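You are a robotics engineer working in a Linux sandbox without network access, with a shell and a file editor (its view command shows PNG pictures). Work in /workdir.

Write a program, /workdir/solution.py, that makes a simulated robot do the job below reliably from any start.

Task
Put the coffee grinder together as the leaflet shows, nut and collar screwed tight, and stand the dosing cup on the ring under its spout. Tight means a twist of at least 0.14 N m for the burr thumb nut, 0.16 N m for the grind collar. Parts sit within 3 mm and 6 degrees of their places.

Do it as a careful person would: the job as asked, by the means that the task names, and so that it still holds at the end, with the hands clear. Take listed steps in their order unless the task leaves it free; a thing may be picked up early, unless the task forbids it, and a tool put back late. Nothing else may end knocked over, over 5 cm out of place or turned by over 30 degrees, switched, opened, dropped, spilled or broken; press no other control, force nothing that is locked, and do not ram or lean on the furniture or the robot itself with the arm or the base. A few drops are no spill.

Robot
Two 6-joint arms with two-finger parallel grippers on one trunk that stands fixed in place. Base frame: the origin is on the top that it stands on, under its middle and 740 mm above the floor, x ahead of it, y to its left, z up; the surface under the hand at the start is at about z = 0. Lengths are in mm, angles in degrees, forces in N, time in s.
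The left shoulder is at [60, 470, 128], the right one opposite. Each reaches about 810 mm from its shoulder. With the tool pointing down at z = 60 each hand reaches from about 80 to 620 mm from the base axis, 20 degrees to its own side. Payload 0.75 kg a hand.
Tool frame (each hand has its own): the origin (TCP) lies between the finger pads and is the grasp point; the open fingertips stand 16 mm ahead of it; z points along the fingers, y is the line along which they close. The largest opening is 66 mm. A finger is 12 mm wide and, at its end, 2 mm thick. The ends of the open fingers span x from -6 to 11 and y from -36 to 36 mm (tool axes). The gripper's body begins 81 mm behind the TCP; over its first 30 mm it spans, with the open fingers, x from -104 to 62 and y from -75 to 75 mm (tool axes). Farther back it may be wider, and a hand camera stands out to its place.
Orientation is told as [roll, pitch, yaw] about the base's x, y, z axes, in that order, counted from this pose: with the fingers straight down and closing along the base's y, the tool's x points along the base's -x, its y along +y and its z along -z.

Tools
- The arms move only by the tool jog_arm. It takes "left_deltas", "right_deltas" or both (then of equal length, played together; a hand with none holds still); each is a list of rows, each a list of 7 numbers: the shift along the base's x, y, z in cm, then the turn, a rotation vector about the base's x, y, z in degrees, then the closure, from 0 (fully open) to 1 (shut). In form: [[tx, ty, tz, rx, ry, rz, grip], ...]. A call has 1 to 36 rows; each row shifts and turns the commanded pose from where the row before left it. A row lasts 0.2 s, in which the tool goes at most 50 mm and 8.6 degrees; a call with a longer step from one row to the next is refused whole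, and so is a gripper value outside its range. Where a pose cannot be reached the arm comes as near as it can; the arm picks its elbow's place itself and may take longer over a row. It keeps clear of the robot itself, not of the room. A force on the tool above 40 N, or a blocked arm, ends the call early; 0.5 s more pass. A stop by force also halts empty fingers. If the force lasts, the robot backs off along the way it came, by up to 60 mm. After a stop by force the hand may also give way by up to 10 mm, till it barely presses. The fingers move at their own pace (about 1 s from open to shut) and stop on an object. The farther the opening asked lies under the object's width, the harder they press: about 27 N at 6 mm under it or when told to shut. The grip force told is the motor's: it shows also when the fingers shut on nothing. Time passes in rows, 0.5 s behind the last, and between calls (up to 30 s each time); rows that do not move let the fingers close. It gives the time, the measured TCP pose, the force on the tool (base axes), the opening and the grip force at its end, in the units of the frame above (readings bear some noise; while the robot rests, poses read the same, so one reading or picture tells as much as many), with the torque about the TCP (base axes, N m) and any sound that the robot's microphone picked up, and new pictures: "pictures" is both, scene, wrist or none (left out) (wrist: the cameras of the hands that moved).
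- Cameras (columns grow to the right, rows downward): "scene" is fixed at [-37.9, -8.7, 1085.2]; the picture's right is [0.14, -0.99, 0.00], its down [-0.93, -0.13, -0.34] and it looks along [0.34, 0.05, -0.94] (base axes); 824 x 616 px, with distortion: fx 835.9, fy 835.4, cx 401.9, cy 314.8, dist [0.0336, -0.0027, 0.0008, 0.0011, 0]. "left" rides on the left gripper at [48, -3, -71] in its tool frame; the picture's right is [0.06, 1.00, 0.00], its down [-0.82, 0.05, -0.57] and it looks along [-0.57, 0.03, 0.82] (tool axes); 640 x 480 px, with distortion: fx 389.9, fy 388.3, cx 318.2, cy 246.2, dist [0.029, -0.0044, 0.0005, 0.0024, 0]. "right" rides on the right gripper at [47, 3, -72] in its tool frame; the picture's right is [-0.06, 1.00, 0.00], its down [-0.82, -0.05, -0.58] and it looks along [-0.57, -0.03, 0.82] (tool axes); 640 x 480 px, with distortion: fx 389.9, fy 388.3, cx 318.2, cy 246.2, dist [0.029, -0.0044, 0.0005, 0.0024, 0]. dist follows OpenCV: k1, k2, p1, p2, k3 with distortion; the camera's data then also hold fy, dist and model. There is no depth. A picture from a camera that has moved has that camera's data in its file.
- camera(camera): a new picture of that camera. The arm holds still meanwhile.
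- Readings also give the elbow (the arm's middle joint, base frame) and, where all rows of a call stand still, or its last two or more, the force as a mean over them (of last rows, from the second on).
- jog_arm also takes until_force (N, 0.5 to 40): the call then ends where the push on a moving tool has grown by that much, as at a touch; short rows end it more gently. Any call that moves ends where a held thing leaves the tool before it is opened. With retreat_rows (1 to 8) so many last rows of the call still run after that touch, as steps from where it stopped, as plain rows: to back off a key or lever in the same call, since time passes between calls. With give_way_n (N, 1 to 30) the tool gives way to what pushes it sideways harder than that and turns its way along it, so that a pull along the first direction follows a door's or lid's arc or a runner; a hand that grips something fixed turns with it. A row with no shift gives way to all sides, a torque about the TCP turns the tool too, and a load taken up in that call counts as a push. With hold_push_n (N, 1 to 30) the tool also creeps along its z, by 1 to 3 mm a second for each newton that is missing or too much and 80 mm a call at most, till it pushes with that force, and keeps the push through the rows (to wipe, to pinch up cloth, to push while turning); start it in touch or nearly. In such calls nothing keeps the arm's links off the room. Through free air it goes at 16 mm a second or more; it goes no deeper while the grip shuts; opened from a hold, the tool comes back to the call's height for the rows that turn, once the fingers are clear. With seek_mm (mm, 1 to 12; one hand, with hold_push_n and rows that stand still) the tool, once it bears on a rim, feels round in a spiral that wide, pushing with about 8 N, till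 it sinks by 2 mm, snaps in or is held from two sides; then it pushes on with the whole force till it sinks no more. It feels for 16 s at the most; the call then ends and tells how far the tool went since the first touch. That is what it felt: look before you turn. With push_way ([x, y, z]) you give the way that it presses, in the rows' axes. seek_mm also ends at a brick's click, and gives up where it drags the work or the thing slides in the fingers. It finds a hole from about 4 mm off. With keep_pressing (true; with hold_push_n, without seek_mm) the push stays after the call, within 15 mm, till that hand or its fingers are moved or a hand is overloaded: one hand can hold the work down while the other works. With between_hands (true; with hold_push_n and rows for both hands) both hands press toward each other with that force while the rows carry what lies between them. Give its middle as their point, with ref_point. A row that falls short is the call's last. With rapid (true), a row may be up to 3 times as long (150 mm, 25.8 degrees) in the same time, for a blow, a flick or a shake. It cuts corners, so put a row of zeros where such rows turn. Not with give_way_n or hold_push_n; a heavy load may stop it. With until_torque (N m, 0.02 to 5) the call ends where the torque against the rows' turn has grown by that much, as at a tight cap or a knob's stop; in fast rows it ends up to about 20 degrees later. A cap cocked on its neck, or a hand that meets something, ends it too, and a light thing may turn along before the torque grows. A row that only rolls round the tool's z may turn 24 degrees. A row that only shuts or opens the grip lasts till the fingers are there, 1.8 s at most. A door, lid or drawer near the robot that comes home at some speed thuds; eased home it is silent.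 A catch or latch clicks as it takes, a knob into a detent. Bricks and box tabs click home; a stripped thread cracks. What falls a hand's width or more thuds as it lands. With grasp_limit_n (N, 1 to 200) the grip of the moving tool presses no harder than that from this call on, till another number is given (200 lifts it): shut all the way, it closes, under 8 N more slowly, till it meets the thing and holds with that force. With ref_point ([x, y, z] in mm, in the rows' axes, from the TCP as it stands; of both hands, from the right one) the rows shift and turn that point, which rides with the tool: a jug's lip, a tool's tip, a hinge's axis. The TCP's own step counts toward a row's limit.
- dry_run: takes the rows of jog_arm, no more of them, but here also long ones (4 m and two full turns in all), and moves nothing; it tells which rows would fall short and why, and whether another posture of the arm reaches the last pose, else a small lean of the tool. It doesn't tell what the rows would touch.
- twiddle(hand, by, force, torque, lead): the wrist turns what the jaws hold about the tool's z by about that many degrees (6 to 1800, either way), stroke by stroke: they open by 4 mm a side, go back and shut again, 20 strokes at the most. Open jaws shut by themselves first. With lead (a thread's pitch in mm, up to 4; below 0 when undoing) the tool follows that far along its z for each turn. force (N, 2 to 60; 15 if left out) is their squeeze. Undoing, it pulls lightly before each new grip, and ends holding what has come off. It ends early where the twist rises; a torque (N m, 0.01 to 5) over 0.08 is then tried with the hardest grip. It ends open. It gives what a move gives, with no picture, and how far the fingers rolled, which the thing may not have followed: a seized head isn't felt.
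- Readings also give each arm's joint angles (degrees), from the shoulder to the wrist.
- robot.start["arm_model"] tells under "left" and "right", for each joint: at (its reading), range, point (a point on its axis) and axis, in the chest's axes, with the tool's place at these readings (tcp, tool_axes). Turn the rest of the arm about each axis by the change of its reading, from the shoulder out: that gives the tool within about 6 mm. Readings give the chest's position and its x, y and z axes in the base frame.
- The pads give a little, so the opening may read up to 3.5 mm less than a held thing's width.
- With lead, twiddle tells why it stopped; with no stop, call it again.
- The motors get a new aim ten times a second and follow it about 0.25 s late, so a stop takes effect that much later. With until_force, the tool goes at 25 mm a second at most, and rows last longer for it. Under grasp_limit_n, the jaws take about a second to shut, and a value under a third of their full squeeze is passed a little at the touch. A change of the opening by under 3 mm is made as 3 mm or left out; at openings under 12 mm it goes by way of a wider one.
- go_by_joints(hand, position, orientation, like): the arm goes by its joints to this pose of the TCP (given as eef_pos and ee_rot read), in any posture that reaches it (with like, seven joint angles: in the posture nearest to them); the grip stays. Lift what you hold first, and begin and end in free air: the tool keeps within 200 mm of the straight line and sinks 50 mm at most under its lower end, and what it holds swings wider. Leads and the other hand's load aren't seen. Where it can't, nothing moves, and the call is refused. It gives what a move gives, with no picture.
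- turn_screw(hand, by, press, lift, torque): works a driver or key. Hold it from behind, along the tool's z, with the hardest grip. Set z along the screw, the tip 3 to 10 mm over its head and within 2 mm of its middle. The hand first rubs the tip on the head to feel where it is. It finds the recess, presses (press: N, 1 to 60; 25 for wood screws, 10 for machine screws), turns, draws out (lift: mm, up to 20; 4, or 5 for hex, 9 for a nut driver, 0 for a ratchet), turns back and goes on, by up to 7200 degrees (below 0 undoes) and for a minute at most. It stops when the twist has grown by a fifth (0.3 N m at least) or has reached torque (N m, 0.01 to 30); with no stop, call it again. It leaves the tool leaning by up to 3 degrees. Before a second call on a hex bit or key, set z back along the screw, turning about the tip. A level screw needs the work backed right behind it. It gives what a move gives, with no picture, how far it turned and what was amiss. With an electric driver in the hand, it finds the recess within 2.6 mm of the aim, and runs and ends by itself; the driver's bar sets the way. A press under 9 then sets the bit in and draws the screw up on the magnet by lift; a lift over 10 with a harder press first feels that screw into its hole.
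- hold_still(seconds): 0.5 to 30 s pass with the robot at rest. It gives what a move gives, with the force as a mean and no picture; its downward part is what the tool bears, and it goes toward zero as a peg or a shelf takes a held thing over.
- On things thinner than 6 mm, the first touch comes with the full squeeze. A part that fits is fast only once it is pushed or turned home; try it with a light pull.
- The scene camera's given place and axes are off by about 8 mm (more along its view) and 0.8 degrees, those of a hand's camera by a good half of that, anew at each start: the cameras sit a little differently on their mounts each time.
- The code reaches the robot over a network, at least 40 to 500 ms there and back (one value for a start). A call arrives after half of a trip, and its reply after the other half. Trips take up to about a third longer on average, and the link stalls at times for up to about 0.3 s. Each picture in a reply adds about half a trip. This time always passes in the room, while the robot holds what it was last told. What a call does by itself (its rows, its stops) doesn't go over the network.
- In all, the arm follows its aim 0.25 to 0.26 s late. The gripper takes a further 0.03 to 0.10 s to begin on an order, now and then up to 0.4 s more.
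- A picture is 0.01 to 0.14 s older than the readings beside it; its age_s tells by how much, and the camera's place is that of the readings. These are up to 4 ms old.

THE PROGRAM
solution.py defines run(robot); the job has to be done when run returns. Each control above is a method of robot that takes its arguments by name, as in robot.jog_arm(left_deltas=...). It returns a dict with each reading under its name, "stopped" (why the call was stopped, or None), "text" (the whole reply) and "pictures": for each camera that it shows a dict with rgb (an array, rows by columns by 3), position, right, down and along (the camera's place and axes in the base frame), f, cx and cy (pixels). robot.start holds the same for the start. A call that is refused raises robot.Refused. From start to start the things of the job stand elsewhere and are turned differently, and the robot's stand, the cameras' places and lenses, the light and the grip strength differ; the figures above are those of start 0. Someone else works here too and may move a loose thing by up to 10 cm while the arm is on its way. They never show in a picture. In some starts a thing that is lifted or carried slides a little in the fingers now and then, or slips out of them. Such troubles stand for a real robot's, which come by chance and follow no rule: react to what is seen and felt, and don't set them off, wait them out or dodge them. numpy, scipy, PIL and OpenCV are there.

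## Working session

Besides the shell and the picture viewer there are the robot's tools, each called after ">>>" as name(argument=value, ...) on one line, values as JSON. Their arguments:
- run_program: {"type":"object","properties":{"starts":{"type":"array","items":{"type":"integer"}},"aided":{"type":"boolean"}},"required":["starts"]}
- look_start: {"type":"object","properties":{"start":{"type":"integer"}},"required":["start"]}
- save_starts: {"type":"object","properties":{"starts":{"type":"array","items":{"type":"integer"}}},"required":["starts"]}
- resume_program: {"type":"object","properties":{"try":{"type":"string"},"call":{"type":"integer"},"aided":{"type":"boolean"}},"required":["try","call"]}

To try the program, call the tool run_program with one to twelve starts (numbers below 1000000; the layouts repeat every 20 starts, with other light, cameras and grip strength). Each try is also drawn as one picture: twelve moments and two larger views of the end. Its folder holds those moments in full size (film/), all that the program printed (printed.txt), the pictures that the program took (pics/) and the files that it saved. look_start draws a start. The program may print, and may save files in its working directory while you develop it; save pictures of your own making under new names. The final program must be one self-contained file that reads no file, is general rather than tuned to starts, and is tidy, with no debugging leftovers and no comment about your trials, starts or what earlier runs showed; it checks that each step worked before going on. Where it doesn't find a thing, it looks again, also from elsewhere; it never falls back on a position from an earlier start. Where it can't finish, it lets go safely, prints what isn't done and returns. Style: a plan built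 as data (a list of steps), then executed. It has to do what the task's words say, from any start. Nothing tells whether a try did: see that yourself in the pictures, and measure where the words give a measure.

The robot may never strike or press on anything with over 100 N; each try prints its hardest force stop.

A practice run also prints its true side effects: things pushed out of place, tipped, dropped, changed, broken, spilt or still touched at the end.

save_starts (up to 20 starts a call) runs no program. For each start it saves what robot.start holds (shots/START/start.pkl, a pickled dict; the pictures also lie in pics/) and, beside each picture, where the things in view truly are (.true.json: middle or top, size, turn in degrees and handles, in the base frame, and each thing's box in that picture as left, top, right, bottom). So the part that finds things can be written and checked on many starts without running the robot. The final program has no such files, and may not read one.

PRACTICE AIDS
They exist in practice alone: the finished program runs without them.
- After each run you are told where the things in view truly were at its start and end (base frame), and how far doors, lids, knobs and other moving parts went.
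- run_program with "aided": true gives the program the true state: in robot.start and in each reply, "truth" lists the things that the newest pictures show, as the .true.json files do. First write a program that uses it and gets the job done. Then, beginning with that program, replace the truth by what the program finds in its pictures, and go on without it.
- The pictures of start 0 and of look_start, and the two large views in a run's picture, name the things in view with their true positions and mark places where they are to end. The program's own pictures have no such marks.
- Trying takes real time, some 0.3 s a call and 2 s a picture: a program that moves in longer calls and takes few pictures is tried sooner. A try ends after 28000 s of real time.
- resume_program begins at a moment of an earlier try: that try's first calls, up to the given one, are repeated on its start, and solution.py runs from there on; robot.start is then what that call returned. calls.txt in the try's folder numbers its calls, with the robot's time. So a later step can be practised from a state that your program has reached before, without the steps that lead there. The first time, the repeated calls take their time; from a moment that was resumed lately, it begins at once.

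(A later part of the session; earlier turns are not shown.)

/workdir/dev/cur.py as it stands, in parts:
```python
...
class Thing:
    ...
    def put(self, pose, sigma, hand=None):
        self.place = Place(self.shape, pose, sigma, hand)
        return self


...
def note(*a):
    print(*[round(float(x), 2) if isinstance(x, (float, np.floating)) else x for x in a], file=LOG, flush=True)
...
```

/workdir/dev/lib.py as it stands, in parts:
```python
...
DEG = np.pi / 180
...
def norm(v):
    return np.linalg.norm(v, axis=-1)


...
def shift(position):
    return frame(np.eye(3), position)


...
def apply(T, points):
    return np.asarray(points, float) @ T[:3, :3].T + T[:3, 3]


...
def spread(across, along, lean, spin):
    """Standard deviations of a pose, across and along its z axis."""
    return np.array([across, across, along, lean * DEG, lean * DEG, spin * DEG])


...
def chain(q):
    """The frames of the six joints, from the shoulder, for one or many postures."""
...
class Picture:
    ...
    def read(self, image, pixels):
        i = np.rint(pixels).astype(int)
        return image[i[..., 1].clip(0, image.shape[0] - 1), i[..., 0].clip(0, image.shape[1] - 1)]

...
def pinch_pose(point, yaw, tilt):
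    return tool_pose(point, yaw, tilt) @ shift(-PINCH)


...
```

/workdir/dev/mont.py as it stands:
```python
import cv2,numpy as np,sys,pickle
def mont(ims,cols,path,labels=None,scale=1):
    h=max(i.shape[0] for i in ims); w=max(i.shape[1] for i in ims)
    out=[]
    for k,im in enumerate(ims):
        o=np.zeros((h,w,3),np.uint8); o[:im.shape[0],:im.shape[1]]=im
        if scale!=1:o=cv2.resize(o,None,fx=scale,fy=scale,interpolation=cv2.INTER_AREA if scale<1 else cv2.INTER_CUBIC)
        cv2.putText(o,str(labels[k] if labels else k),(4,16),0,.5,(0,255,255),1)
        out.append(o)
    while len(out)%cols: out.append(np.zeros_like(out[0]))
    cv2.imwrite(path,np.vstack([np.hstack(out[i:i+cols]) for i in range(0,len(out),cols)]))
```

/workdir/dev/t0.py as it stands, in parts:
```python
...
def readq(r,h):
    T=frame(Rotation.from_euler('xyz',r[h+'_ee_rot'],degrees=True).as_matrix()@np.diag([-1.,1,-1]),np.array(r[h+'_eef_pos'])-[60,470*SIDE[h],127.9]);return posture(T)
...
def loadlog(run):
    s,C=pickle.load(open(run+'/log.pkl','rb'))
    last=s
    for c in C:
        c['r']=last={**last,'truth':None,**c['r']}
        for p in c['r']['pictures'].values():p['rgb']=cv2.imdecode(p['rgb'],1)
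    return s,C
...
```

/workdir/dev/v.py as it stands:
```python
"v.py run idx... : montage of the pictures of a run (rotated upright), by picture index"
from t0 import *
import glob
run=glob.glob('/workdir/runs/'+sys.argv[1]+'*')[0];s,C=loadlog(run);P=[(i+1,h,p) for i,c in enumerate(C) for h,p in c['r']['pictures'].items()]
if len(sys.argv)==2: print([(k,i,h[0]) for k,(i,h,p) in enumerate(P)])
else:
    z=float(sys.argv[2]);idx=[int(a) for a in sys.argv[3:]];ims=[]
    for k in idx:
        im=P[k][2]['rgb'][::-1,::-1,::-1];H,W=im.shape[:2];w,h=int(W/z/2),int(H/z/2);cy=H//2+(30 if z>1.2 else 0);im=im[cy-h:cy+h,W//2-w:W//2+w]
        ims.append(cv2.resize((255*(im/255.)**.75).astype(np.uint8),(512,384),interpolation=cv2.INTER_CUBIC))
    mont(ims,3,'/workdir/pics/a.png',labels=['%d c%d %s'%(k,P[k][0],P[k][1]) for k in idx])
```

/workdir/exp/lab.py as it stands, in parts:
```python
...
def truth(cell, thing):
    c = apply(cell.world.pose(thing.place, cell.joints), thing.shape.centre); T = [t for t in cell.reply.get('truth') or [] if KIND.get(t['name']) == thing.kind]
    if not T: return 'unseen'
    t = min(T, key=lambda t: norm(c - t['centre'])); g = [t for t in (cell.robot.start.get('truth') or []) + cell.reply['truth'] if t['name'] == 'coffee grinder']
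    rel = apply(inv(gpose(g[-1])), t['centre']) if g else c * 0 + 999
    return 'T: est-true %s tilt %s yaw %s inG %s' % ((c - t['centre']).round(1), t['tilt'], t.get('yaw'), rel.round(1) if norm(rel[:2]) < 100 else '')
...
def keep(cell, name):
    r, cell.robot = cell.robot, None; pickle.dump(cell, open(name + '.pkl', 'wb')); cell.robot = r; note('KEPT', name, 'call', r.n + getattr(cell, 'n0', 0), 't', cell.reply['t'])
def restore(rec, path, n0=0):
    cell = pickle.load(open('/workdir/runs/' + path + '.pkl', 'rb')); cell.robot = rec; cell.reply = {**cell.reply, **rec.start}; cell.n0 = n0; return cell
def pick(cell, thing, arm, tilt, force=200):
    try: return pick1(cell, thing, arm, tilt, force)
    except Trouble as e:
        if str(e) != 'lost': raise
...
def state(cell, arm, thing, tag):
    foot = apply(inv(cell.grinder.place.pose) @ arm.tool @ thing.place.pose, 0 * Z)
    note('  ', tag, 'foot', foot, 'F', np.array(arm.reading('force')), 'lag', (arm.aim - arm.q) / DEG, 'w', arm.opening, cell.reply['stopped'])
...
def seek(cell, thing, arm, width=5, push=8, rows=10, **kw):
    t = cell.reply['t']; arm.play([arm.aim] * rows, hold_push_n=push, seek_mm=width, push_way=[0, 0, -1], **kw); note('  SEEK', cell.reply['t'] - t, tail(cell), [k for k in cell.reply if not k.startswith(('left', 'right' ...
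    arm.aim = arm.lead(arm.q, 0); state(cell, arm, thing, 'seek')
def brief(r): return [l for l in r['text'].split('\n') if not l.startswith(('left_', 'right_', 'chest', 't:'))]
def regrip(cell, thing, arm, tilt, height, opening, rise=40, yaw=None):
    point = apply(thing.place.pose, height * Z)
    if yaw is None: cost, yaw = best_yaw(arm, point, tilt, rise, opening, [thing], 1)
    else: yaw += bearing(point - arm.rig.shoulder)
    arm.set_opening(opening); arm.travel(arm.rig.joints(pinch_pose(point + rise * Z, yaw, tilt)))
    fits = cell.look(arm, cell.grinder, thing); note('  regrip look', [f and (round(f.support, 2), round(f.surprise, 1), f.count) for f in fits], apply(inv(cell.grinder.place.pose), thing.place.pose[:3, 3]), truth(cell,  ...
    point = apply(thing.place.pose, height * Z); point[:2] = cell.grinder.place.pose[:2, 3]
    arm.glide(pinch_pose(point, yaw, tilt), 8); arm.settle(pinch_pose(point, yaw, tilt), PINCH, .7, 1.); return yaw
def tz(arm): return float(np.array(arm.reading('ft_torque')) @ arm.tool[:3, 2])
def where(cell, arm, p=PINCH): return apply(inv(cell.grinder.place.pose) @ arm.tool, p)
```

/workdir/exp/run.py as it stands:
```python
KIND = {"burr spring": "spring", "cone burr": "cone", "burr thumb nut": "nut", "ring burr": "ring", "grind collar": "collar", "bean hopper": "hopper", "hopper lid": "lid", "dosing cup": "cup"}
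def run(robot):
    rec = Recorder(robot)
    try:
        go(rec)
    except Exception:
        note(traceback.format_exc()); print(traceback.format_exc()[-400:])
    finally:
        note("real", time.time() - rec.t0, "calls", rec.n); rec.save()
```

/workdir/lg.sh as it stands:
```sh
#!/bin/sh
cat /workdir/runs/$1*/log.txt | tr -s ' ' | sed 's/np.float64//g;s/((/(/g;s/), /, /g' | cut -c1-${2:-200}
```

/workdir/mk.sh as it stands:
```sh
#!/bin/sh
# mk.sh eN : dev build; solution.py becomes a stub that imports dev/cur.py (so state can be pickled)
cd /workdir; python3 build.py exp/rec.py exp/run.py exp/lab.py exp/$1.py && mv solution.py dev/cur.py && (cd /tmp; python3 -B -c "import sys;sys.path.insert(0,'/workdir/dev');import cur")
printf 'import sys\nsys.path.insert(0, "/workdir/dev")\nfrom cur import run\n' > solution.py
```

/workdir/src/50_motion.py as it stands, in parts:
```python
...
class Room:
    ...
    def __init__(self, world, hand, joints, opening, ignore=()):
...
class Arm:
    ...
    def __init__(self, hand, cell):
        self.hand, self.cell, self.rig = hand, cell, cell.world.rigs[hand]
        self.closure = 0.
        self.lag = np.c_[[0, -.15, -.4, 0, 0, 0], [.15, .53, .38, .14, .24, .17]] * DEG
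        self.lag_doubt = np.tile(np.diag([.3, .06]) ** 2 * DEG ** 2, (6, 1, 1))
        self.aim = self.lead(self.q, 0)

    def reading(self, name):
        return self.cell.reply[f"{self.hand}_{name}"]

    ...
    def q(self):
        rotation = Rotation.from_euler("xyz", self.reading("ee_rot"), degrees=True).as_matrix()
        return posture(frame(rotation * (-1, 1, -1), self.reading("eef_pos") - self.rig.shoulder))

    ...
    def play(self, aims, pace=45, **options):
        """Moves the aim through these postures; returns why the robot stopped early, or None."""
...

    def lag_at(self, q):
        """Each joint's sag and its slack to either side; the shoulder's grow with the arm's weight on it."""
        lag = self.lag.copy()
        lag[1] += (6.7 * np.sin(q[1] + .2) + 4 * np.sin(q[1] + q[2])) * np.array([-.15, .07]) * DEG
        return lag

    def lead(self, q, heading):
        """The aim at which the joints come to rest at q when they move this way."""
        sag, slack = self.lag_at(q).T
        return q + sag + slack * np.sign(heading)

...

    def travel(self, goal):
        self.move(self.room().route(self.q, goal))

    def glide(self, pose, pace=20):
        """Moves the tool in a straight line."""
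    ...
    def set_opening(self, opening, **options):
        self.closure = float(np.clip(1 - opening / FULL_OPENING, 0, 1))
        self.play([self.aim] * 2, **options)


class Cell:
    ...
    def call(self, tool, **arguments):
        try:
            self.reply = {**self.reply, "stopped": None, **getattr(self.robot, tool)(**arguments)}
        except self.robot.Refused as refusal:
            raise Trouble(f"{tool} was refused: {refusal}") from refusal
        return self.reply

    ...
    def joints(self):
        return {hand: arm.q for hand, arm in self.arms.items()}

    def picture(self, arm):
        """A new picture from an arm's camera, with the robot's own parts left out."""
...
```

```bash
cd /workdir; ./lg.sh 016 260 | grep -v settle
```

```text
stroke 0 [ 0.01 0.37 177.99] 19.2 -149.54 0.01
 tz [-0.02 -0.04 -0. 0.01 -0.07 -0.06 -0.08 -0.04 -0.07 -0.02] lag 0.55 [ -0.54 -0.21 177.03] [-7.7, -11.4, -5.8] ["right joints allow a turn about the tool's z of: [20.0, -320.0]"]
 300 T: est-true [1.1 0.4 0.8] tilt 0 yaw -102.0 inG [ -0. -1. 175.]
stroke 1 [ -0. 0.21 173.95] 19.2 -148.95 0.01
 tz [-0.08 0.01 -0.02 -0.08 -0.04 -0.05 -0.06 -0. -0.03 -0.02] lag 0.67 [ -0.19 -0.01 172.67] [-2.1, -4.6, 1.1] ["right joints allow a turn about the tool's z of: [20.0, -320.0]"]
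 600 T: est-true [1.1 0.4 1.8] tilt 0 yaw -43.0 inG [ -0. -1. 174.]
stroke 2 [ 0.17 -0.01 172.16] 18.9 -149.33 -0.01
 tz [ 0.02 -0.03 -0.04 -0.09 -0.05 -0.06 -0.03 -0.05 0.01 -0.03] lag 0.7 [ 0.1 -0.52 171.07] [0.5, 1.0, 5.1] ["right joints allow a turn about the tool's z of: [20.0, -320.0]"]
 900 T: est-true [1.1 0.4 2.8] tilt 0 yaw 16.0 inG [ -0. -1. 173.]
stroke 3 [ 0.05 -0.19 173.35] 19.2 -148.82 -0.02
 tz [-0.04 -0.04 -0.03 -0.01 -0.08 -0.04 -0.04 -0.06 -0.07 -0.04] lag 0.8 [ 0.2 -0.24 180. ] [-4.7, -9.0, -14.1] ["right joints allow a turn about the tool's z of: [20.0, -320.0]"]
 1200 T: est-true [1.1 3.4 2.8] tilt 1 yaw 82.0 inG [ 1. -1. 173.]
KEPT half call 321 t 527.4
stroke 4 [ -0.19 0.47 173.96] 19.2 -148.94 0.01
 tz [-0.02 -0.07 -0.01 -0.05 -0.05 -0.06 -0.04 -0.05 -0.01 -0.06] lag 0.71 [ 0.23 -0.38 177.73] [-3.4, -4.1, -8.6] ["right joints allow a turn about the tool's z of: [20.0, -320.0]"]
 1500 T: est-true [1.1 1.4 4.8] tilt 0 yaw 146.0 inG [ -0. -1. 171.]
stroke 5 [ 0.17 -0.1 169.25] 19.5 -149.26 0.0
 tz [-0.03 -0.07 -0.02 -0.05 -0.04 -0.07 -0.02 -0.03 -0.01 -0.02] lag 0.41 [ 0.17 -0.42 168.07] [-3.6, -7.6, 0.0] ["right joints allow a turn about the tool's z of: [20.0, -320.0]"]
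 1800 T: est-true [1.1 0.4 5.8] tilt 0 yaw -153.0 inG [ -0. -1. 170.]
stroke 6 [ -0.13 0.61 170.47] 19.5 -149.51 0.0
 tz [-0. -0.03 -0.07 -0.08 -0.01 -0.06 -0.05 -0.03 -0.06 -0.07] lag 0.54 [ -1.34 -0.48 175.64] [-5.6, -8.3, -14.5] ["right joints allow a turn about the tool's z of: [20.0, -320.0]"]
 2100 T: est-true [1.1 0.4 6.8] tilt 0 yaw -80.0 inG [ -0. -1. 169.]
stroke 7 [ 0.26 0.03 168.45] 19.2 -149.46 0.05
 tz [-0.02 -0.02 -0.17 -0.07 -0.06 0.01 -0. -0.01 -0.02 0.03] lag 0.01 [ -4.23 -16.71 174.1 ] [1.7, 6.4, 3.9] ["right joints allow a turn about the tool's z of: [30.0, -310.0]"]
 2400 T: est-true [ 5.1 -6.6 7.8] tilt 0 yaw -167.0 inG [ 0. -0.9 168. ]
stroke 8 [ 0.18 0.01 168.17] 0.0 -149.77 0.03
 tz [ 0. 0.01 -0.03 -0.01 0. -0.04 -0.03 0.01 -0.04 -0.01] lag 0.07 [ -0.99 0.22 162.51] [-3.7, -5.7, -3.9] ["right joints allow a turn about the tool's z of: [20.0, -320.0]"]
 2700 T: est-true [22.1 -1.6 7.8] tilt 0 yaw -168.0 inG [ -0.4 -0.9 168. ]
stroke 9 [ 0.24 0.33 171.37] 0.0 -149.26 0.0
 tz [-0.04 -0.04 -0.05 -0.03 0.01 -0.01 -0.01 0.03 -0.06 0.02] lag 0.01 [ -0.68 -0.19 173.23] [2.8, 3.6, -0.9] ["right joints allow a turn about the tool's z of: [20.0, -320.0]"]
 3000 T: est-true [22.1 -1.6 7.8] tilt 0 yaw -168.0 inG [ -0.4 -0.9 168. ]
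KEPT seated call 442 t 727.4
 more 154.21 -0.01 0.11 ["right joints allow a turn about the tool's z of: [20.0, -330.0]"]
 more 158.21 -0.05 0.11 ["right joints allow a turn about the tool's z of: [10.0, -330.0]"]
 more 162.41 0.0 -0.09 ["right joints allow a turn about the tool's z of: [10.0, -330.0]"]
 more 166.49 0.02 -0.16 ["right joints allow a turn about the tool's z of: [0.0, -340.0]"]
 T: est-true [22.1 -1.6 7.8] tilt 0 yaw -168.0 inG [ -0.4 -0.9 168. ]
 more 170.33 -0.03 -0.0 ["right joints allow a turn about the tool's z of: [0.0, -340.0]"]
 more 174.62 0.01 -0.3 ["right joints allow a turn about the tool's z of: [0.0, -350.0]"]
 more 175.0 -0.04 -0.38 ['right hand out of reach, approached as far as the arm can: row 1 (row 1: joint 6 at its end (1 is at the shoulder); short by 0.0 mm and 3.0 degrees)', "right joints allow a turn about the tool's z of: [0.0, -350.0]"]
 more 175.2 0.04 -0.38 ['right hand out of reach, approached as far as the arm can: row 1 (row 1: joint 6 at its end (1 is at the shoulder); short by 1.0 mm and 4.0 degrees)', "right joints allow a turn about the tool's z of: [0.0, -350.0]"]
 T: est-true [22.1 -1.6 7.8] tilt 0 yaw -168.0 inG [ -0.4 -0.9 168. ]
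 more 175.29 -0.01 -0.38 ['right hand out of reach, approached as far as the arm can: row 1 (row 1: joint 6 at its end (1 is at the shoulder); short by 1.0 mm and 4.0 degrees)', "right joints allow a turn about the tool's z of: [0.0, -350.0]"]
 more 175.23 0.02 -0.38 ['right hand out of reach, approached as far as the arm can: row 1 (row 1: joint 6 at its end (1 is at the shoulder); short by 1.0 mm and 4.0 degrees)', "right joints allow a turn about the tool's z of: [0.0, -350.0]"]
 more 175.21 -0.01 -0.38 ['right hand out of reach, approached as far as the arm can: row 1 (row 1: joint 6 at its end (1 is at the shoulder); short by 1.0 mm and 4.0 degrees)', "right joints allow a turn about the tool's z of: [0.0, -350.0]"]
 more 175.23 -0.0 -0.38 ['right hand out of reach, approached as far as the arm can: row 1 (row 1: joint 6 at its end (1 is at the shoulder); short by 1.0 mm and 4.0 degrees)', "right joints allow a turn about the tool's z of: [0.0, -350.0]"]
 T: est-true [22.1 -1.6 7.8] tilt 0 yaw -168.0 inG [ -0.4 -0.9 168. ]
 more 175.29 0.02 -0.38 ['right hand out of reach, approached as far as the arm can: row 1 (row 1: joint 6 at its end (1 is at the shoulder); short by 1.0 mm and 4.0 degrees)', "right joints allow a turn about the tool's z of: [0.0, -350.0]"]
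 more 175.33 0.02 -0.38 ['right hand out of reach, approached as far as the arm can: row 1 (row 1: joint 6 at its end (1 is at the shoulder); short by 1.0 mm and 4.0 degrees)', "right joints allow a turn about the tool's z of: [0.0, -350.0]"]
real 477.62 calls 223
```

```bash
cd /workdir; python3 - <<'E'
import sys;sys.path.insert(0,'/workdir/dev')
from t0 import *
s,C=loadlog('runs/016_start0')
k=-1
for i,c in enumerate(C):
    rows=c['kw'].get('right_deltas')
    if rows is None: continue
    r=c['r'];rows=np.array(rows);q=readq(r,'right')/DEG
    if 'grasp_limit_n' in c['kw']:k+=1
    if k in (2,3,7,8): print(k,i,len(rows),rows[:,:3].sum(0)*10,rows[:,3:6].sum(0),'q',q,'p',np.array(r['right_eef_pos']),r['right_width'],np.array(r['right_force']))
E
```

```text
2 54 2 [0. 0. 0.] [0. 0. 0.] q [  60.55   30.8    53.64   -1.78   96.5  -149.33] p [311.2 -37.6 184.5] 18.9 [0.1 0.5 4.5]
2 55 4 [0. 0. 0.] [  1.24  -0.6  -29.97] q [  60.57   30.82   53.64   -1.8    96.48 -119.41] p [311.2 -37.5 184.3] 18.9 [ 4.7  6.4 12.8]
2 56 4 [0. 0. 0.] [  1.24  -0.6  -29.97] q [ 60.69  30.54  54.14  -2.1   95.95 -89.3 ] p [311.2 -37.4 184.2] 18.9 [ 3.4  6.9 13. ]
2 57 4 [0. 0. 0.] [  1.24  -0.6  -29.97] q [ 60.84  30.22  54.73  -2.5   95.38 -59.2 ] p [311.2 -37.5 184. ] 18.9 [ 4.4  7.7 14.3]
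2 58 4 [0. 0. 0.] [  1.24  -0.6  -29.97] q [ 60.95  30.19  54.81  -2.71  95.33 -29.23] p [311.  -37.5 183.9] 18.9 [ -6.9 -14.7  -0.6]
2 59 4 [0. 0. 0.] [  1.24  -0.6  -29.97] q [61.15 30.43 54.42 -3.2  95.72  1.03] p [311.  -37.4 183.9] 18.9 [ -7.1 -13.   -0.2]
2 60 4 [0. 0. 0.] [  1.24  -0.6  -29.97] q [61.21 31.07 53.37 -3.38 96.76 30.87] p [311.1 -37.3 183.8] 19.2 [ -8.3 -17.   -0.6]
2 61 4 [0. 0. 0.] [  1.24  -0.6  -29.97] q [61.23 31.29 53.03 -3.43 97.11 61.01] p [311.1 -37.3 183.7] 18.9 [ -6.4 -14.7  -1.2]
2 62 4 [0. 0. 0.] [  1.24  -0.6  -29.97] q [61.2  31.73 52.28 -3.39 97.86 91.05] p [311.2 -37.3 183.7] 18.9 [ -7.7 -13.9  -0.2]
2 63 4 [0. 0. 0.] [  1.24  -0.6  -29.97] q [ 60.97  31.74  52.27  -2.84  97.91 120.74] p [311.2 -37.5 183.6] 18.9 [-5.5 -9.9 -0.5]
2 64 4 [0. 0. 0.] [  1.24  -0.6  -29.97] q [ 60.84  31.75  52.26  -2.48  97.93 150.51] p [311.1 -37.5 183.5] 18.9 [0.5 1.  5.1]
2 66 2 [0. 0. 0.] [0. 0. 0.] q [ 60.82  31.75  52.27  -2.48  97.92 150.59] p [311.3 -37.6 183.4] 30.0 [0.5 2.1 0.9]
2 67 36 [ 0.34 -3.26 17.58] [-13.65  -0.22 299.35] q [  60.64   30.01   54.55   -2.01   95.62 -148.44] p [311.  -38.  186.7] 30.0 [ 1.6  3.9 -2.2]
2 68 1 [0. 0. 0.] [0. 0. 0.] q [  60.62   30.03   54.42   -1.96   95.8  -148.86] p [310.9 -38.2 187.2] 30.0 [-1.5 -2.3 -5.6]
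2 69 4 [  0.34   3.6  -20.42] [-1.86  1.05  0.12] q [  60.6    30.22   54.24   -1.98   95.57 -148.88] p [311.9 -37.  186.5] 30.0 [1.2 0.2 3.6]
2 70 3 [-1.46 -2.65 19.  ] [ 1.93 -1.08 -0.07] q [  60.65   30.21   54.31   -2.07   95.56 -148.84] p [311.7 -37.1 186.2] 30.0 [5.6 9.2 1.4]
2 71 2 [-0.53 -0.42 -0.4 ] [-0.09  0.04 -0.03] q [  60.66   30.2    54.29   -2.07   95.59 -148.83] p [311.6 -37.1 186.4] 30.0 [5.8 9.5 1.5]
2 72 2 [-0.28 -0.52 -0.4 ] [-0.09  0.05 -0.06] q [  60.67   30.2    54.46   -2.05   95.64 -148.81] p [311.1 -37.6 185.5] 30.0 [4.7 8.3 0.4]
3 73 2 [0. 0. 0.] [0. 0. 0.] q [  60.66   30.13   54.53   -1.96   95.58 -148.82] p [310.9 -37.6 185.7] 19.2 [ 5.9 10.7  0. ]
3 74 4 [0. 0. 0.] [  1.85   0.34 -29.94] q [  60.76   30.1    54.62   -2.16   95.47 -118.93] p [310.8 -37.4 185.6] 19.2 [ 6.9 11.9  3. ]
3 75 4 [0. 0. 0.] [  1.85   0.34 -29.94] q [ 60.74  29.6   55.47  -2.11  94.56 -89.34] p [310.8 -37.3 185.5] 19.2 [4.3 7.6 0. ]
3 76 4 [0. 0. 0.] [  1.85   0.34 -29.94] q [ 60.96  29.52  55.62  -2.65  94.35 -59.09] p [310.9 -37.1 185.5] 19.2 [ 7.9 12.6  2.5]
3 77 4 [0. 0. 0.] [  1.85   0.34 -29.94] q [ 61.08  29.44  55.76  -2.99  94.2  -28.77] p [311.  -37.1 185.5] 19.2 [ 8.  14.2 -0.7]
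3 78 4 [0. 0. 0.] [  1.85   0.34 -29.94] q [61.16 29.49 55.67 -3.22 94.31  1.02] p [311.1 -37.2 185.6] 19.2 [ 0.4  0.2 -4.9]
3 79 4 [0. 0. 0.] [  1.85   0.34 -29.94] q [61.28 29.5  55.36 -3.44 94.9  31.23] p [310.3 -38.  187.2] 19.2 [-2.8 -5.5 -6.6]
3 80 4 [0. 0. 0.] [  1.85   0.34 -29.94] q [61.44 29.41 54.94 -3.41 95.41 61.45] p [308.7 -37.8 190.1] 19.2 [ -4.   -7.7 -12.4]
3 81 4 [0. 0. 0.] [  1.85   0.34 -29.94] q [61.35 29.73 54.11 -3.02 96.03 91.12] p [308.5 -37.  191.6] 18.9 [ -2.9  -5.1 -11.1]
3 82 4 [0. 0. 0.] [  1.85   0.34 -29.94] q [ 61.23  29.83  53.88  -2.95  96.09 121.17] p [309.5 -36.9 191.9] 18.9 [-0.2 -1.5 -7.6]
3 83 4 [0. 0. 0.] [  1.85   0.34 -29.94] q [ 60.85  29.86  53.73  -2.56  96.26 150.75] p [311.1 -38.  192.4] 18.9 [ -4.7  -9.  -14.1]
3 85 2 [0. 0. 0.] [0. 0. 0.] q [ 60.9   29.87  53.8   -2.55  95.96 150.91] p [311.1 -37.  191.9] 30.0 [0.3 0.1 0.7]
3 86 36 [  2.37   1.7  -20.09] [-17.28   2.54 299.85] q [  60.49   30.17   55.7    -1.78   94.86 -148.74] p [311.1 -38.9 179.3] 30.0 [ -6.7 -10.9  -4.4]
3 87 1 [0. 0. 0.] [0. 0. 0.] q [  60.49   30.2    55.64   -1.78   94.89 -148.75] p [311.2 -38.8 179.3] 30.0 [ -6.  -10.   -4.3]
3 88 2 [-0.96  1.79  7.75] [ 0.09 -0.02  0.13] q [  60.58   30.77   53.28   -1.83   96.81 -148.92] p [311.1 -37.6 186.6] 30.0 [ -7.9 -14.7  -6.4]
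3 89 2 [ 0.05 -1.58  5.88] [ 0.78 -0.45 -0.09] q [  60.58   30.83   53.32   -1.79   96.58 -148.91] p [311.4 -36.9 185.9] 30.0 [ 0.9  1.  -0.7]
3 90 2 [-0.86 -1.71  8.16] [ 0.89 -0.47 -0.02] q [  60.57   30.81   53.33   -1.79   96.58 -148.92] p [311.4 -37.  186. ] 30.0 [ 1.7  2.8 -3. ]
7 151 2 [0. 0. 0.] [0. 0. 0.] q [  60.67   29.59   56.38   -2.08   93.86 -149.46] p [311.1 -37.9 180.8] 19.2 [ 7.7 16.1  4. ]
7 152 4 [0. 0. 0.] [  2.     0.56 -29.93] q [  60.68   29.23   56.98   -2.12   93.26 -120.04] p [311.1 -38.  180.8] 19.2 [ 6.7 12.4 -0.6]
7 153 4 [0. 0. 0.] [  2.     0.56 -29.93] q [ 60.76  28.83  57.7   -2.3   92.48 -89.98] p [311.1 -37.9 180.6] 19.2 [4.3 7.4 0.3]
7 154 4 [0. 0. 0.] [  2.     0.56 -29.93] q [ 60.88  28.82  57.73  -2.93  92.61 -59.91] p [311.8 -38.9 180.6] 19.2 [6.7 8.5 3. ]
7 155 4 [0. 0. 0.] [  2.     0.56 -29.93] q [ 61.06  28.51  58.14  -3.53  93.08 -29.48] p [310.7 -42.  181.2] 18.3 [5.5 6.9 5.3]
7 156 4 [0. 0. 0.] [  2.     0.56 -29.93] q [61.48 28.42 58.16 -3.21 93.45  0.58] p [305.9 -40.9 181.8] 16.2 [-5.5 -9.1 -3.6]
7 157 4 [0. 0. 0.] [  2.     0.56 -29.93] q [62.14 28.35 57.51 -2.7  94.13 31.07] p [299.2 -37.6 185.7] 5.1 [-11.4  -7.8  -4.7]
7 158 4 [0. 0. 0.] [  2.     0.56 -29.93] q [62.62 28.44 57.07 -2.54 94.69 49.65] p [294.8 -35.8 187.2] 0.0 [-0.6  2.5  0.9]
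7 159 4 [0. 0. 0.] [  1.89  -0.07 -29.94] q [62.62 28.42 57.27 -2.36 94.37 79.35] p [294.5 -35.1 186.3] 0.0 [-0.5  3.   1.1]
7 160 4 [0. 0. 0.] [  1.89  -0.07 -29.94] q [ 62.66  28.38  57.31  -2.29  94.17 109.38] p [294.2 -34.3 186.5] 0.0 [2.1 9.4 6.4]
7 161 4 [0. 0. 0.] [  1.89  -0.07 -29.94] q [ 62.7   28.31  57.45  -2.51  93.95 139.6 ] p [294.7 -34.3 186.4] 0.0 [1.7 6.4 3.9]
7 163 2 [0. 0. 0.] [0. 0. 0.] q [ 63.61  27.76  57.73  -2.16  94.28 140.13] p [285.5 -32.4 189.6] 27.6 [-5.6  4.8 10.3]
7 164 36 [ 18.11  -1.37 -13.11] [-16.2    3.34 286.42] q [  60.13   30.17   55.24   -3.66   92.77 -147.54] p [323.8 -36.2 182.1] 30.9 [ 9.6 12.2  8.4]
7 165 4 [-16.22  -5.33  15.55] [0.08 1.92 2.52] q [  59.59   29.47   55.76   -3.3    94.52 -149.34] p [322.6 -45.3 185.3] 29.7 [23.1 18.6  5.9]
7 166 4 [ -9.09   9.53 -17.  ] [-0.98  2.06  0.99] q [  60.75   29.63   55.95   -1.71   95.07 -149.79] p [308.  -39.4 182.7] 29.7 [ 7.5 -4.2  1.9]
7 167 2 [3.28 0.54 0.31] [-0.15  0.09 -0.24] q [  60.75   30.35   54.86   -1.4    96.18 -149.89] p [307.1 -38.7 182.1] 29.4 [ 2.8 -9.7 -1.7]
7 168 3 [ 1.04 -1.75 15.46] [ 2.22 -1.55 -0.5 ] q [  61.74   30.34   55.69   -0.39   95.69 -150.1 ] p [296.1 -33.6 177.8] 30.0 [ 8.4 14.6  3.7]
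7 169 3 [14.09 -2.96  4.64] [ 0.78 -1.87 -1.84] q [  60.94   30.3    55.53   -1.57   94.86 -149.68] p [307.4 -36.  179. ] 30.0 [ 4.7 10.   0.4]
7 170 3 [  3.43  -0.47 -16.71] [-2.33  1.3  -0.08] q [  60.56   30.29   55.42   -1.61   95.12 -149.77] p [310.1 -38.2 179.7] 30.0 [ -7.6 -11.4  -4.8]
7 171 2 [0.3  0.86 2.44] [ 0.09 -0.04 -0.08] q [  60.51   30.59   54.66   -1.56   95.66 -149.83] p [310.7 -37.7 181. ] 30.0 [ -8.4 -13.1  -6.5]
8 172 2 [0. 0. 0.] [0. 0. 0.] q [  60.48   30.95   54.16   -1.63   96.07 -149.77] p [311.3 -37.6 180.5] 0.0 [-6.5 -9.  -2.6]
8 173 4 [0. 0. 0.] [  0.39  -0.54 -29.99] q [  60.5    31.13   53.61   -1.71   96.59 -120.36] p [311.4 -37.6 181.8] 0.0 [ -6.9 -14.2  -5.6]
8 174 4 [0. 0. 0.] [  0.39  -0.54 -29.99] q [ 60.5   31.37  53.29  -1.71  96.85 -90.06] p [311.6 -37.4 181.4] 0.0 [-4.5 -7.9 -2.8]
8 175 4 [0. 0. 0.] [  0.39  -0.54 -29.99] q [ 60.47  31.72  52.78  -1.52  97.28 -60.38] p [311.4 -36.9 180.9] 0.0 [1.1 3.1 3.9]
8 176 4 [0. 0. 0.] [  0.39  -0.54 -29.99] q [ 60.35  31.8   52.67  -1.26  97.46 -30.5 ] p [311.4 -37.2 180.8] 0.0 [-1.8 -4.4 -1.2]
8 177 4 [0. 0. 0.] [  0.39  -0.54 -29.99] q [60.27 31.8  52.68 -1.02 97.51 -0.47] p [311.2 -37.3 180.7] 0.0 [-1.7 -3.4  0. ]
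8 178 4 [0. 0. 0.] [  0.39  -0.54 -29.99] q [60.19 31.84 52.59 -0.8  97.4  29.58] p [311.5 -36.7 180.8] 0.0 [0.8 0.5 1.8]
8 179 4 [0. 0. 0.] [  0.39  -0.54 -29.99] q [60.17 31.8  53.28 -0.75 96.8  59.68] p [311.5 -36.7 177.6] 0.0 [3.2 7.8 3.9]
8 180 4 [0. 0. 0.] [  0.39  -0.54 -29.99] q [60.05 31.84 53.25 -0.62 96.71 89.5 ] p [312.2 -36.6 177.4] 0.0 [3.5 8.5 3.7]
8 181 4 [0. 0. 0.] [  0.39  -0.54 -29.99] q [ 60.07  31.87  53.27  -0.71  96.65 119.82] p [312.4 -36.5 177. ] 0.0 [-1.4 -1.5 -1.2]
8 182 4 [0. 0. 0.] [  0.39  -0.54 -29.99] q [ 60.26  31.86  53.71  -1.11  96.33 149.65] p [312.1 -36.6 174.8] 0.0 [-3.7 -5.7 -3.9]
8 184 2 [0. 0. 0.] [0. 0. 0.] q [ 59.5   31.78  53.69  -1.99  95.59 150.5 ] p [321.7 -39.3 175.6] 28.2 [8.1 7.2 0. ]
8 185 36 [-1.65 -1.76 16.38] [ -6.    -1.71 299.47] q [  60.51   30.94   53.4    -1.86   96.08 -148.87] p [312.9 -35.9 184.5] 30.0 [ 8.1 15.2  4.6]
8 186 1 [0. 0. 0.] [0. 0. 0.] q [  60.51   30.87   53.55   -1.86   95.99 -148.97] p [312.8 -36.1 184.3] 30.0 [ 8.4 16.5  5.3]
8 187 2 [-1.54 -1.23 -2.16] [-0.02  0.02  0.12] q [  60.44   30.56   54.46   -1.81   95.48 -149.12] p [312.6 -37.4 182.3] 30.0 [ 8.6 16.6  5.4]
8 188 2 [-0.61 -0.4  -0.87] [-0.08  0.06  0.  ] q [  60.47   30.15   55.17   -1.86   95.09 -149.08] p [311.9 -38.4 182.2] 30.0 [ 8.7 16.3  5.4]
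8 189 3 [  1.31   2.87 -14.6 ] [-1.44  0.81 -0.  ] q [  60.5    30.16   55.17   -1.86   95.07 -149.35] p [311.7 -38.2 182.1] 30.0 [-1.8 -2.7 -0.7]
8 190 2 [0.37 0.75 0.27] [ 0.23 -0.12  0.02] q [  60.5    30.2    54.94   -1.83   95.13 -149.25] p [311.9 -37.7 183. ] 30.0 [ -7.4 -13.5  -7. ]
8 191 3 [-1.85 -3.56 16.28] [ 1.48 -0.8   0.  ] q [  60.5    30.12   55.15   -1.91   95.05 -149.25] p [311.9 -38.2 182.6] 30.0 [ 6.3 10.1  1.1]
8 192 2 [ 1.03  2.59 -6.75] [-0.5   0.28  0.02] q [  60.53   30.03   55.35   -1.93   94.71 -149.32] p [312.  -37.7 182.3] 30.0 [-2.2 -3.9 -4. ]
8 193 2 [-1.   -1.64  7.02] [ 0.89 -0.48  0.03] q [  60.56   29.6    55.89   -1.91   94.24 -149.27] p [311.5 -37.9 183.2] 30.0 [ 9.2 15.9  5.6]
```

```bash
cd /workdir; python3 - <<'E'
s=open('src/50_motion.py').read()
s=s.replace('''    def lag_at(self, q):''','''    def anchor(self):
        """Commands the aim outright, so that the rows count from a known pose."""
        pose = chain(self.aim)[-1]
        orientation = Rotation.from_matrix(pose[:3, :3] * (-1, 1, -1)).as_euler("xyz", degrees=True)
        self.cell.call("go_by_joints", hand=self.hand, position=(pose[:3, 3] + self.rig.shoulder).tolist(),
                       orientation=orientation.tolist(), like=np.insert(self.aim / DEG, 2, 0).tolist())
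        self.anchored = True

    def lag_at(self, q):''')
s=s.replace('''    def travel(self, goal):
''','''    def travel(self, goal):
        if not self.anchored:
            self.anchor()
''')
s=s.replace("        self.aim = self.lead(self.q, 0)\n\n    def reading","        self.aim, self.anchored = self.lead(self.q, 0), False\n\n    def reading")
s=s.replace("""                self.aim = self.lead(self.q, 0)
                return""","""                self.aim, self.anchored = self.q, False
                return""")
open('src/50_motion.py','w').write(s)
s=open('exp/lab.py').read()
s=s.replace("    arm.aim = arm.lead(arm.q, 0); state(cell, arm, thing, 'seek')","    arm.aim, arm.anchored = (arm.q if cell.reply['stopped'] else arm.lead(arm.q, 0)), False; state(cell, arm, thing, 'seek')")
s=s.replace("cell.n0 = n0; return cell","""cell.n0 = n0
    for h, a in cell.arms.items():
        if not hasattr(a, 'anchored'): a.__init__(h, cell); a.closure = 1 - a.opening / 66
    return cell""")
s+='''
def arc(arm, point, yaw0, yaw1, tilt, step=8):
    qs = np.array([arm.rig.joints(pinch_pose(point, y, tilt)) for y in np.linspace(yaw0, yaw1, 1 + max(1, int(np.ceil(abs(yaw1 - yaw0) / step))))])
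    return [arm.lead(q, d) for q, d in zip(qs[1:], np.diff(qs, axis=0))]
'''
open('exp/lab.py','w').write(s)
E
sed -n 376,384p runs/016_start0/calls.txt; python3 dev/v.py 016
cat > exp/e7.py <<'E'
def go(rec):
    cell = restore(rec, '016_start0/half', 380); L = cell.arms['left']; G = cell.grinder; R = cell.arms['right']
    t = [t for t in cell.world.things if t.kind == 'nut'][0]; t.put(G.place.pose @ shift(161.3 * Z), spread(1, 1, 1, .01))
    R.set_opening(40); R.play([R.lead(R.rig.joints(shift(50 * Z) @ R.tool), 0)], 10); R.anchor(); note(brief(cell.reply), (R.aim - R.q) / DEG)
    yaw = regrip(cell, t, R, 0, 7.5, 30, yaw=140); point = apply(G.place.pose, 168.8 * Z)
    R.set_opening(0, grasp_limit_n=200); note(where(cell, R), R.opening, (R.aim - R.q) / DEG, tz(R)); keep(cell, 'grip')
    for i in range(60):
        step = 10 if i < 3 else 3
        a = arc(R, point, yaw, yaw - step, 0); yaw -= step
        R.play(a + a[-1:] * 2); lag = (R.aim - R.q) / DEG
        note(i, R.q[5] / DEG, 'tz', tz(R), 'lag', lag, where(cell, R), R.opening, np.array(R.reading('mean force')), brief(cell.reply)[1:])
        if lag[5] > 1.5 or i % 8 == 0: cell.picture(L); note('   ', truth(cell, t))
        if R.opening < 18 or norm(where(cell, R)[:2]) > 2.5: break
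E
./mk.sh e7
```

```text
376 620.3 s jog_arm
377 621.8 s jog_arm
378 623.2 s jog_arm
379 624.6 s jog_arm
380 625.4 s jog_arm
381 627.1 s jog_arm
382 634.9 s jog_arm
383 635.7 s jog_arm
384 636.7 s jog_arm
[(0, 20, 'l'), (1, 43, 'l'), (2, 66, 'l'), (3, 85, 'l'), (4, 103, 'l'), (5, 124, 'l'), (6, 144, 'l'), (7, 163, 'l'), (8, 184, 'l'), (9, 206, 'l'), (10, 211, 'l'), (11, 216, 'l'), (12, 221, 'l')]
```

>>> resume_program(try="016_start0", call=380, aided=true)

```text
start 0: the program ran to its end; ended at 727 s after 78 calls; force stops 0; side effects: gr nut is still touched; picture: runs/017_start0/film.png
truly, at the start (base frame, mm): coffee grinder middle [281.0, -39.0, 85.0], turned -88.0 degrees; burr spring middle [383.0, 88.0, 13.0], turned 110.0 degrees; burr spring middle [274.0, 100.0, 13.0], turned 157.0 degrees; burr spring middle [310.0, 175.0, 13.0], turned 147.0 degrees; cone burr middle [140.0, 113.0, 17.0], turned 33.0 degrees; ring burr middle [229.0, 424.0, 15.0], turned -87.0 degrees; bean hopper middle [499.0, -72.0, 34.0], turned 159.0 degrees; hopper lid middle [399.0, -363.0, 14.0], turned 127.0 degrees; dosing cup middle [483.0, -216.0, 29.0], turned 134.0 degrees; burr thumb nut middle [245.0, 135.0, 8.0], turned -128.0 degrees; grind collar middle [274.0, -246.0, 26.0], turned -84.0 degrees; spring block middle [370.0, 225.0, 8.0], turned -90.0 degrees; grinder leaflet middle [567.0, 273.0, 133.0], turned -100.0 degrees
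truly, at the end (base frame, mm): coffee grinder middle [281.0, -39.0, 85.0], turned -88.0 degrees; burr spring middle [333.0, -37.0, 146.0], turned 102.0 degrees; burr spring middle [296.0, -18.0, 146.0], turned 148.0 degrees; burr spring middle [298.0, -60.0, 146.0], turned 36.0 degrees; cone burr middle [309.0, -38.0, 144.0], turned -10.0 degrees; ring burr middle [229.0, 424.0, 15.0], turned -87.0 degrees; bean hopper middle [499.0, -72.0, 34.0], turned 159.0 degrees; hopper lid middle [399.0, -363.0, 14.0], turned 127.0 degrees; dosing cup middle [483.0, -216.0, 29.0], turned 134.0 degrees; burr thumb nut middle [309.0, -38.0, 168.0], turned -165.0 degrees; grind collar middle [274.0, -246.0, 26.0], turned -84.0 degrees; spring block middle [370.0, 225.0, 8.0], turned -90.0 degrees; grinder leaflet middle [567.0, 273.0, 133.0], turned -100.0 degrees
```

```bash
cd /workdir; ./lg.sh 017 200 | grep -v settle
```

```text
[] [ 0.12 -0.36 -0.65 -0.02 0.16 -0.06]
 regrip look [(0.76, 1.7, 181, (0.72, 0.5, 96)] [ 0.27 -0.3 161.47] T: est-true [ 0.8 0.3 -0. ] tilt 0 yaw -80.0 inG [ -0. -1. 169.]
[ -0. 0.81 169.53] 18.9 [ 0.05 -2.28 -0.28 0.08 -0. 0. ] -0.01
KEPT grip call 390 t 646.5
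0 -129.39 tz -0.06 lag [ 0.24 -0.61 -0.01 0.23 -0.54 0.33] [ 0.2 0.8 169.48] 18.9 [ -7.57 -16.32 0.19] []
 T: est-true [ 0.8 0.3 -0. ] tilt 0 yaw -90.0 inG [ -0. -1. 169.]
1 -119.17 tz -0.01 lag [ 0.26 -0.46 -0.25 0.25 -0.36 0.14] [ 0.52 0.85 169.49] 18.9 [-1.24 -4.43 2.13] []
2 -109.24 tz -0.06 lag [ 0.24 -0.45 -0.3 0.25 -0.3 0.24] [ 0.43 0.81 169.39] 18.9 [ -4.31 -10.2 0. ] []
3 -106.25 tz -0.08 lag [ 0.27 -0.41 -0.36 0.21 -0.28 0.26] [ 0.57 0.77 169.39] 18.9 [ -6. -14.3 0.35] []
4 -103.17 tz -0.07 lag [ 0.29 -0.41 -0.36 0.17 -0.28 0.18] [ 0.63 0.82 169.39] 18.9 [ -4.04 -10.3 0.04] []
5 -100.34 tz -0.06 lag [ 0.26 -0.46 -0.28 0.25 -0.38 0.36] [ 0.69 0.78 169.39] 18.9 [ -6.13 -14.56 0.05] []
6 -97.15 tz -0.03 lag [ 0.27 -0.45 -0.3 0.21 -0.38 0.17] [ 0.74 0.71 169.39] 18.9 [ -6.43 -15.21 0.35] []
7 -94.47 tz -0.03 lag [ 0.29 -0.43 -0.33 0.18 -0.36 0.48] [ 0.77 0.75 169.39] 18.9 [ -7.76 -16.28 0.08] []
8 -91.08 tz -0.04 lag [ 0.17 -0.41 -0.37 0.18 -0.34 0.09] [ 0.86 0.72 169.38] 18.9 [-2.91 -7.66 2.03] []
 T: est-true [ 0.8 0.3 -0. ] tilt 0 yaw -128.0 inG [ -0. -1. 169.]
9 -88.38 tz -0.04 lag [ 0.18 -0.37 -0.46 0.16 -0.29 0.4 ] [ 0.98 0.64 169.28] 18.9 [ -7.93 -17.04 -0.13] []
10 -85.5 tz -0.02 lag [-0.11 -0.46 -0.3 0.14 -0.46 0.51] [ 1.03 0.65 169.28] 18.9 [-10.08 -16.98 -0.01] []
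11 -81.96 tz -0.02 lag [-0.05 -0.66 0. -0. -0.79 -0.03] [ 1.1 0.59 169.19] 18.9 [ -8.27 -13.49 1.08] []
12 -79.15 tz -0.0 lag [-0.06 -0.54 -0.19 -0. -0.61 0.16] [ 1.09 0.51 169.19] 18.9 [-0.95 -0.44 8.76] []
13 -76.56 tz 0.02 lag [-0.05 -0.5 -0.28 -0.01 -0.55 0.57] [ 1.19 0.51 169.09] 18.9 [-0.94 -0.44 8.92] []
14 -73.07 tz -0.04 lag [-0.05 -0.52 -0.23 -0.01 -0.6 0.08] [ 1.22 0.48 169.19] 18.9 [ -7.59 -12.56 -0.05] []
15 -70.17 tz -0.04 lag [-0.06 -0.5 -0.25 -0.01 -0.59 0.17] [ 1.22 0.37 169.19] 18.9 [ -7.53 -12.7 -0.32] []
16 -67.37 tz -0.03 lag [-0.07 -0.39 -0.44 0.03 -0.42 0.36] [ 1.3 0.37 169.19] 18.9 [ -7.69 -12.51 0.08] []
 T: est-true [ 0.8 0.3 -0. ] tilt 0 yaw -152.0 inG [ -0. -1. 169.]
17 -64.58 tz -0.1 lag [-0.07 -0.38 -0.48 0.05 -0.4 0.57] [ 1.4 0.45 169.09] 18.9 [-3.4 -4.66 5.12] []
18 -61.58 tz -0.13 lag [-0.08 -0.36 -0.52 0.07 -0.4 0.55] [ 1.48 0.32 169.09] 18.9 [ 0.14 1.32 12.37] []
19 -58.68 tz -0.2 lag [-0.1 -0.37 -0.5 0.09 -0.42 0.65] [ 1.47 0.3 169.09] 18.9 [-5.12 -8.65 1.82] []
20 -56.09 tz -0.21 lag [-0.09 -0.32 -0.59 0.04 -0.34 1.05] [ 1.41 0.17 169.09] 18.9 [-5.52 -9.27 0.79] []
21 -52.76 tz -0.21 lag [-0.14 -0.3 -0.62 0.13 -0.28 0.71] [ 1.29 0.15 169.08] 19.2 [ -6.24 -10.03 -0.17] []
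22 -49.69 tz -0.21 lag [-0.11 -0.36 -0.57 0.03 -0.31 0.63] [ 1.14 0.08 168.79] 19.2 [ -7.06 -11.74 1.24] []
23 -46.66 tz -0.15 lag [-0.16 -0.32 -0.64 0.06 -0.17 0.58] [ 0.77 -0.03 168.79] 19.2 [-4.96 -7.84 1.03] []
24 -44.01 tz -0.15 lag [-0.1 -0.28 -0.73 -0.1 -0.07 0.92] [ 0.67 -0.09 168.7 ] 18.9 [ -7.16 -11.33 -0.05] []
 T: est-true [0.8 0.3 1. ] tilt 0 yaw -162.0 inG [ -0. -1. 168.]
25 -40.56 tz -0.12 lag [-0.17 -0.36 -0.51 -0.11 -0.18 0.46] [ -0.01 -0.43 169.1 ] 18.9 [-3.94 -5.63 2.25] []
26 -37.8 tz -0.11 lag [-0.14 -0.4 -0.45 -0.18 -0.21 0.68] [ -0.09 -0.38 169.1 ] 18.9 [ -8.12 -13.49 -0.17] []
27 -34.87 tz -0.13 lag [-0.18 -0.3 -0.64 -0.15 0.07 0.74] [ -0.5 -0.39 169. ] 18.9 [-1.27 -0.15 6.84] []
28 -32.05 tz -0.17 lag [-0.1 -0.28 -0.67 -0.35 0.11 0.9 ] [ -0.53 -0.37 169.01] 18.9 [-2.54 -3.1 3.02] []
29 -29.35 tz -0.22 lag [-0.12 -0.34 -0.61 -0.27 0.08 1.19] [ -0.6 -0.19 168.8 ] 18.9 [-5.67 -8.28 0.35] []
30 -26.14 tz -0.2 lag [-0.15 -0.41 -0.48 -0.19 -0.02 0.96] [ -0.68 -0.15 168.8 ] 18.9 [ -7.48 -12.02 -0.13] []
31 -23.27 tz -0.22 lag [-0.13 -0.4 -0.52 -0.27 0.1 1.07] [ -1.02 -0.09 168.7 ] 18.9 [-2.29 -2.21 3.31] []
32 -20.02 tz -0.16 lag [-0.11 -0.58 -0.21 -0.25 -0.22 0.81] [ -0.79 0.12 168.8 ] 19.2 [-5.96 -8.78 3.18] []
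 T: est-true [0.8 0.3 1. ] tilt 0 yaw -163.0 inG [ -0. -1. 168.]
33 -17.31 tz -0.17 lag [-0.13 -0.5 -0.38 -0.22 0.01 1.08] [ -1.04 0.21 168.6 ] 19.2 [ 3.77 8.56 12.07] []
34 -13.96 tz -0.15 lag [-0.09 -0.51 -0.36 -0.26 0. 0.71] [ -0.98 0.33 168.6 ] 19.2 [-2.45 -2.94 2.32] []
35 -10.86 tz -0.16 lag [-0.1 -0.56 -0.24 -0.28 -0.06 0.6 ] [ -1.24 0.29 168.8 ] 18.9 [-2.09 -1.93 2.74] []
36 -8.03 tz -0.17 lag [-0.17 -0.53 -0.29 -0.1 0. 0.75] [ -1.27 0.39 168.78] 18.9 [-3.47 -3.54 1.5 ] []
37 -5.19 tz -0.07 lag [-0.12 -0.53 -0.28 -0.22 0. 0.89] [ -1.24 0.43 168.79] 18.9 [-4.9 -6.23 0.3 ] []
38 -2.02 tz -0.19 lag [-0.1 -0.56 -0.3 -0.23 0.05 0.7 ] [ -1.31 0.58 168.49] 18.9 [-3.4 -4.32 1.68] []
39 0.89 tz -0.2 lag [-0.13 -0.58 -0.27 -0.13 0.06 0.78] [ -1.37 0.77 168.38] 18.9 [-3.82 -6.23 1.9 ] []
40 3.19 tz -0.2 lag [-0.13 -2.52 -0.03 -0.11 0.15 1.46] [ -1.39 0.91 168.37] 18.9 [ 6.57 13.55 4.54] []
 T: est-true [0.8 0.3 1. ] tilt 0 yaw -164.0 inG [ -0. -1. 168.]
41 6.46 tz -0.2 lag [-0.13 -2.57 0.04 -0.1 0.01 1.17] [ -1.17 0.85 168.37] 18.9 [ 0.09 1.07 -1.91] []
42 9.75 tz -0.17 lag [-0.13 -2.49 -0.07 -0.07 0.04 0.87] [ -0.88 0.7 168.47] 18.9 [ 2.14 3.64 -0.12] []
43 13.05 tz -0.14 lag [-0.15 -2.54 0.06 -0.06 -0.15 0.55] [ -0.78 0.45 168.67] 19.2 [-2.32 -2.52 -5.86] []
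44 16.14 tz -0.19 lag [-0.15 -2.2 -0.52 -0.05 0.4 0.44] [ -0.65 0.47 168.66] 19.2 [4.56 7.55 1.02] []
45 18.81 tz -0.17 lag [-0.14 -2.16 -0.57 -0.03 0.32 0.75] [ -0.14 0.34 168.76] 18.9 [-1.02 -0.52 -2.28] []
46 21.91 tz -0.13 lag [-0.15 -2.19 -0.5 -0.02 0.18 0.64] [ 0.05 0.12 168.86] 18.9 [-1.32 -1.11 -2.76] []
47 24.7 tz -0.1 lag [-0.17 -2.27 -0.34 -0.01 0.01 0.83] [ 0.04 0.02 168.96] 18.9 [-1.14 -1.4 -3.23] []
48 27.83 tz -0.14 lag [-0.1 -2.26 -0.36 -0.18 0. 0.68] [ 0.08 -0.11 168.98] 18.9 [ 5.68 11.32 1.58] []
 T: est-true [0.8 0.3 1. ] tilt 0 yaw -164.0 inG [ -0. -1. 168.]
49 30.71 tz -0.16 lag [-0.21 -2.28 -0.3 0.09 -0.05 0.79] [ 0.1 -0.04 169.05] 18.9 [4.97 9.47 0.42] []
50 33.44 tz -0.18 lag [-0.15 -2.29 -0.29 -0.07 -0.04 1.04] [ 0.04 -0.03 169.07] 18.9 [ 6.29 12.32 1.75] []
51 36.52 tz -0.24 lag [-0.25 -2.22 -0.38 0.19 0.07 0.95] [ 0.02 0.06 169.13] 18.9 [3.29 5.81 0.43] []
52 39.33 tz -0.21 lag [-0.17 -2.21 -0.35 0.04 0.06 1.12] [ 0.06 0.18 169.35] 18.9 [4.7 8.55 0.16] []
53 42.28 tz -0.19 lag [-0.13 -2.26 -0.28 -0.03 -0.01 1.16] [ 0.12 0.31 169.36] 19.2 [ 4.21 7.59 -0.05] []
54 45.48 tz -0.17 lag [-0.14 -2.2 -0.34 -0.02 0.03 0.95] [ 0.14 0.16 169.56] 19.2 [-2.86 -4.41 -4.19] []
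55 48.52 tz -0.11 lag [-0.09 -2.25 -0.28 -0.08 -0.01 0.9 ] [ 0.19 0.41 169.47] 18.9 [4.64 8.64 0.89] []
56 51.7 tz -0.13 lag [-0.2 -2.28 -0.21 0.23 -0.04 0.71] [ 0.18 0.64 169.52] 18.9 [ 0.02 0.22 -2.77] []
 T: est-true [0.8 0.3 1. ] tilt 0 yaw -165.0 inG [ -0. -1. 168.]
57 54.39 tz -0.14 lag [-0.09 -2.31 -0.14 0.03 -0.08 1. ] [ 0.22 0.89 169.65] 18.9 [4.39 8.65 0.4 ] []
58 57.71 tz -0.2 lag [-0.13 -2.35 -0.04 0.13 -0.19 0.68] [ 0.27 0.88 169.74] 18.9 [0.37 0.17 0.03] []
59 60.4 tz -0.18 lag [-0.13 -2.35 -0.02 0.08 -0.22 0.97] [ 0.22 0.67 169.85] 18.9 [ 0.34 0.1 -0.79] []
real 181.11 calls 78
```

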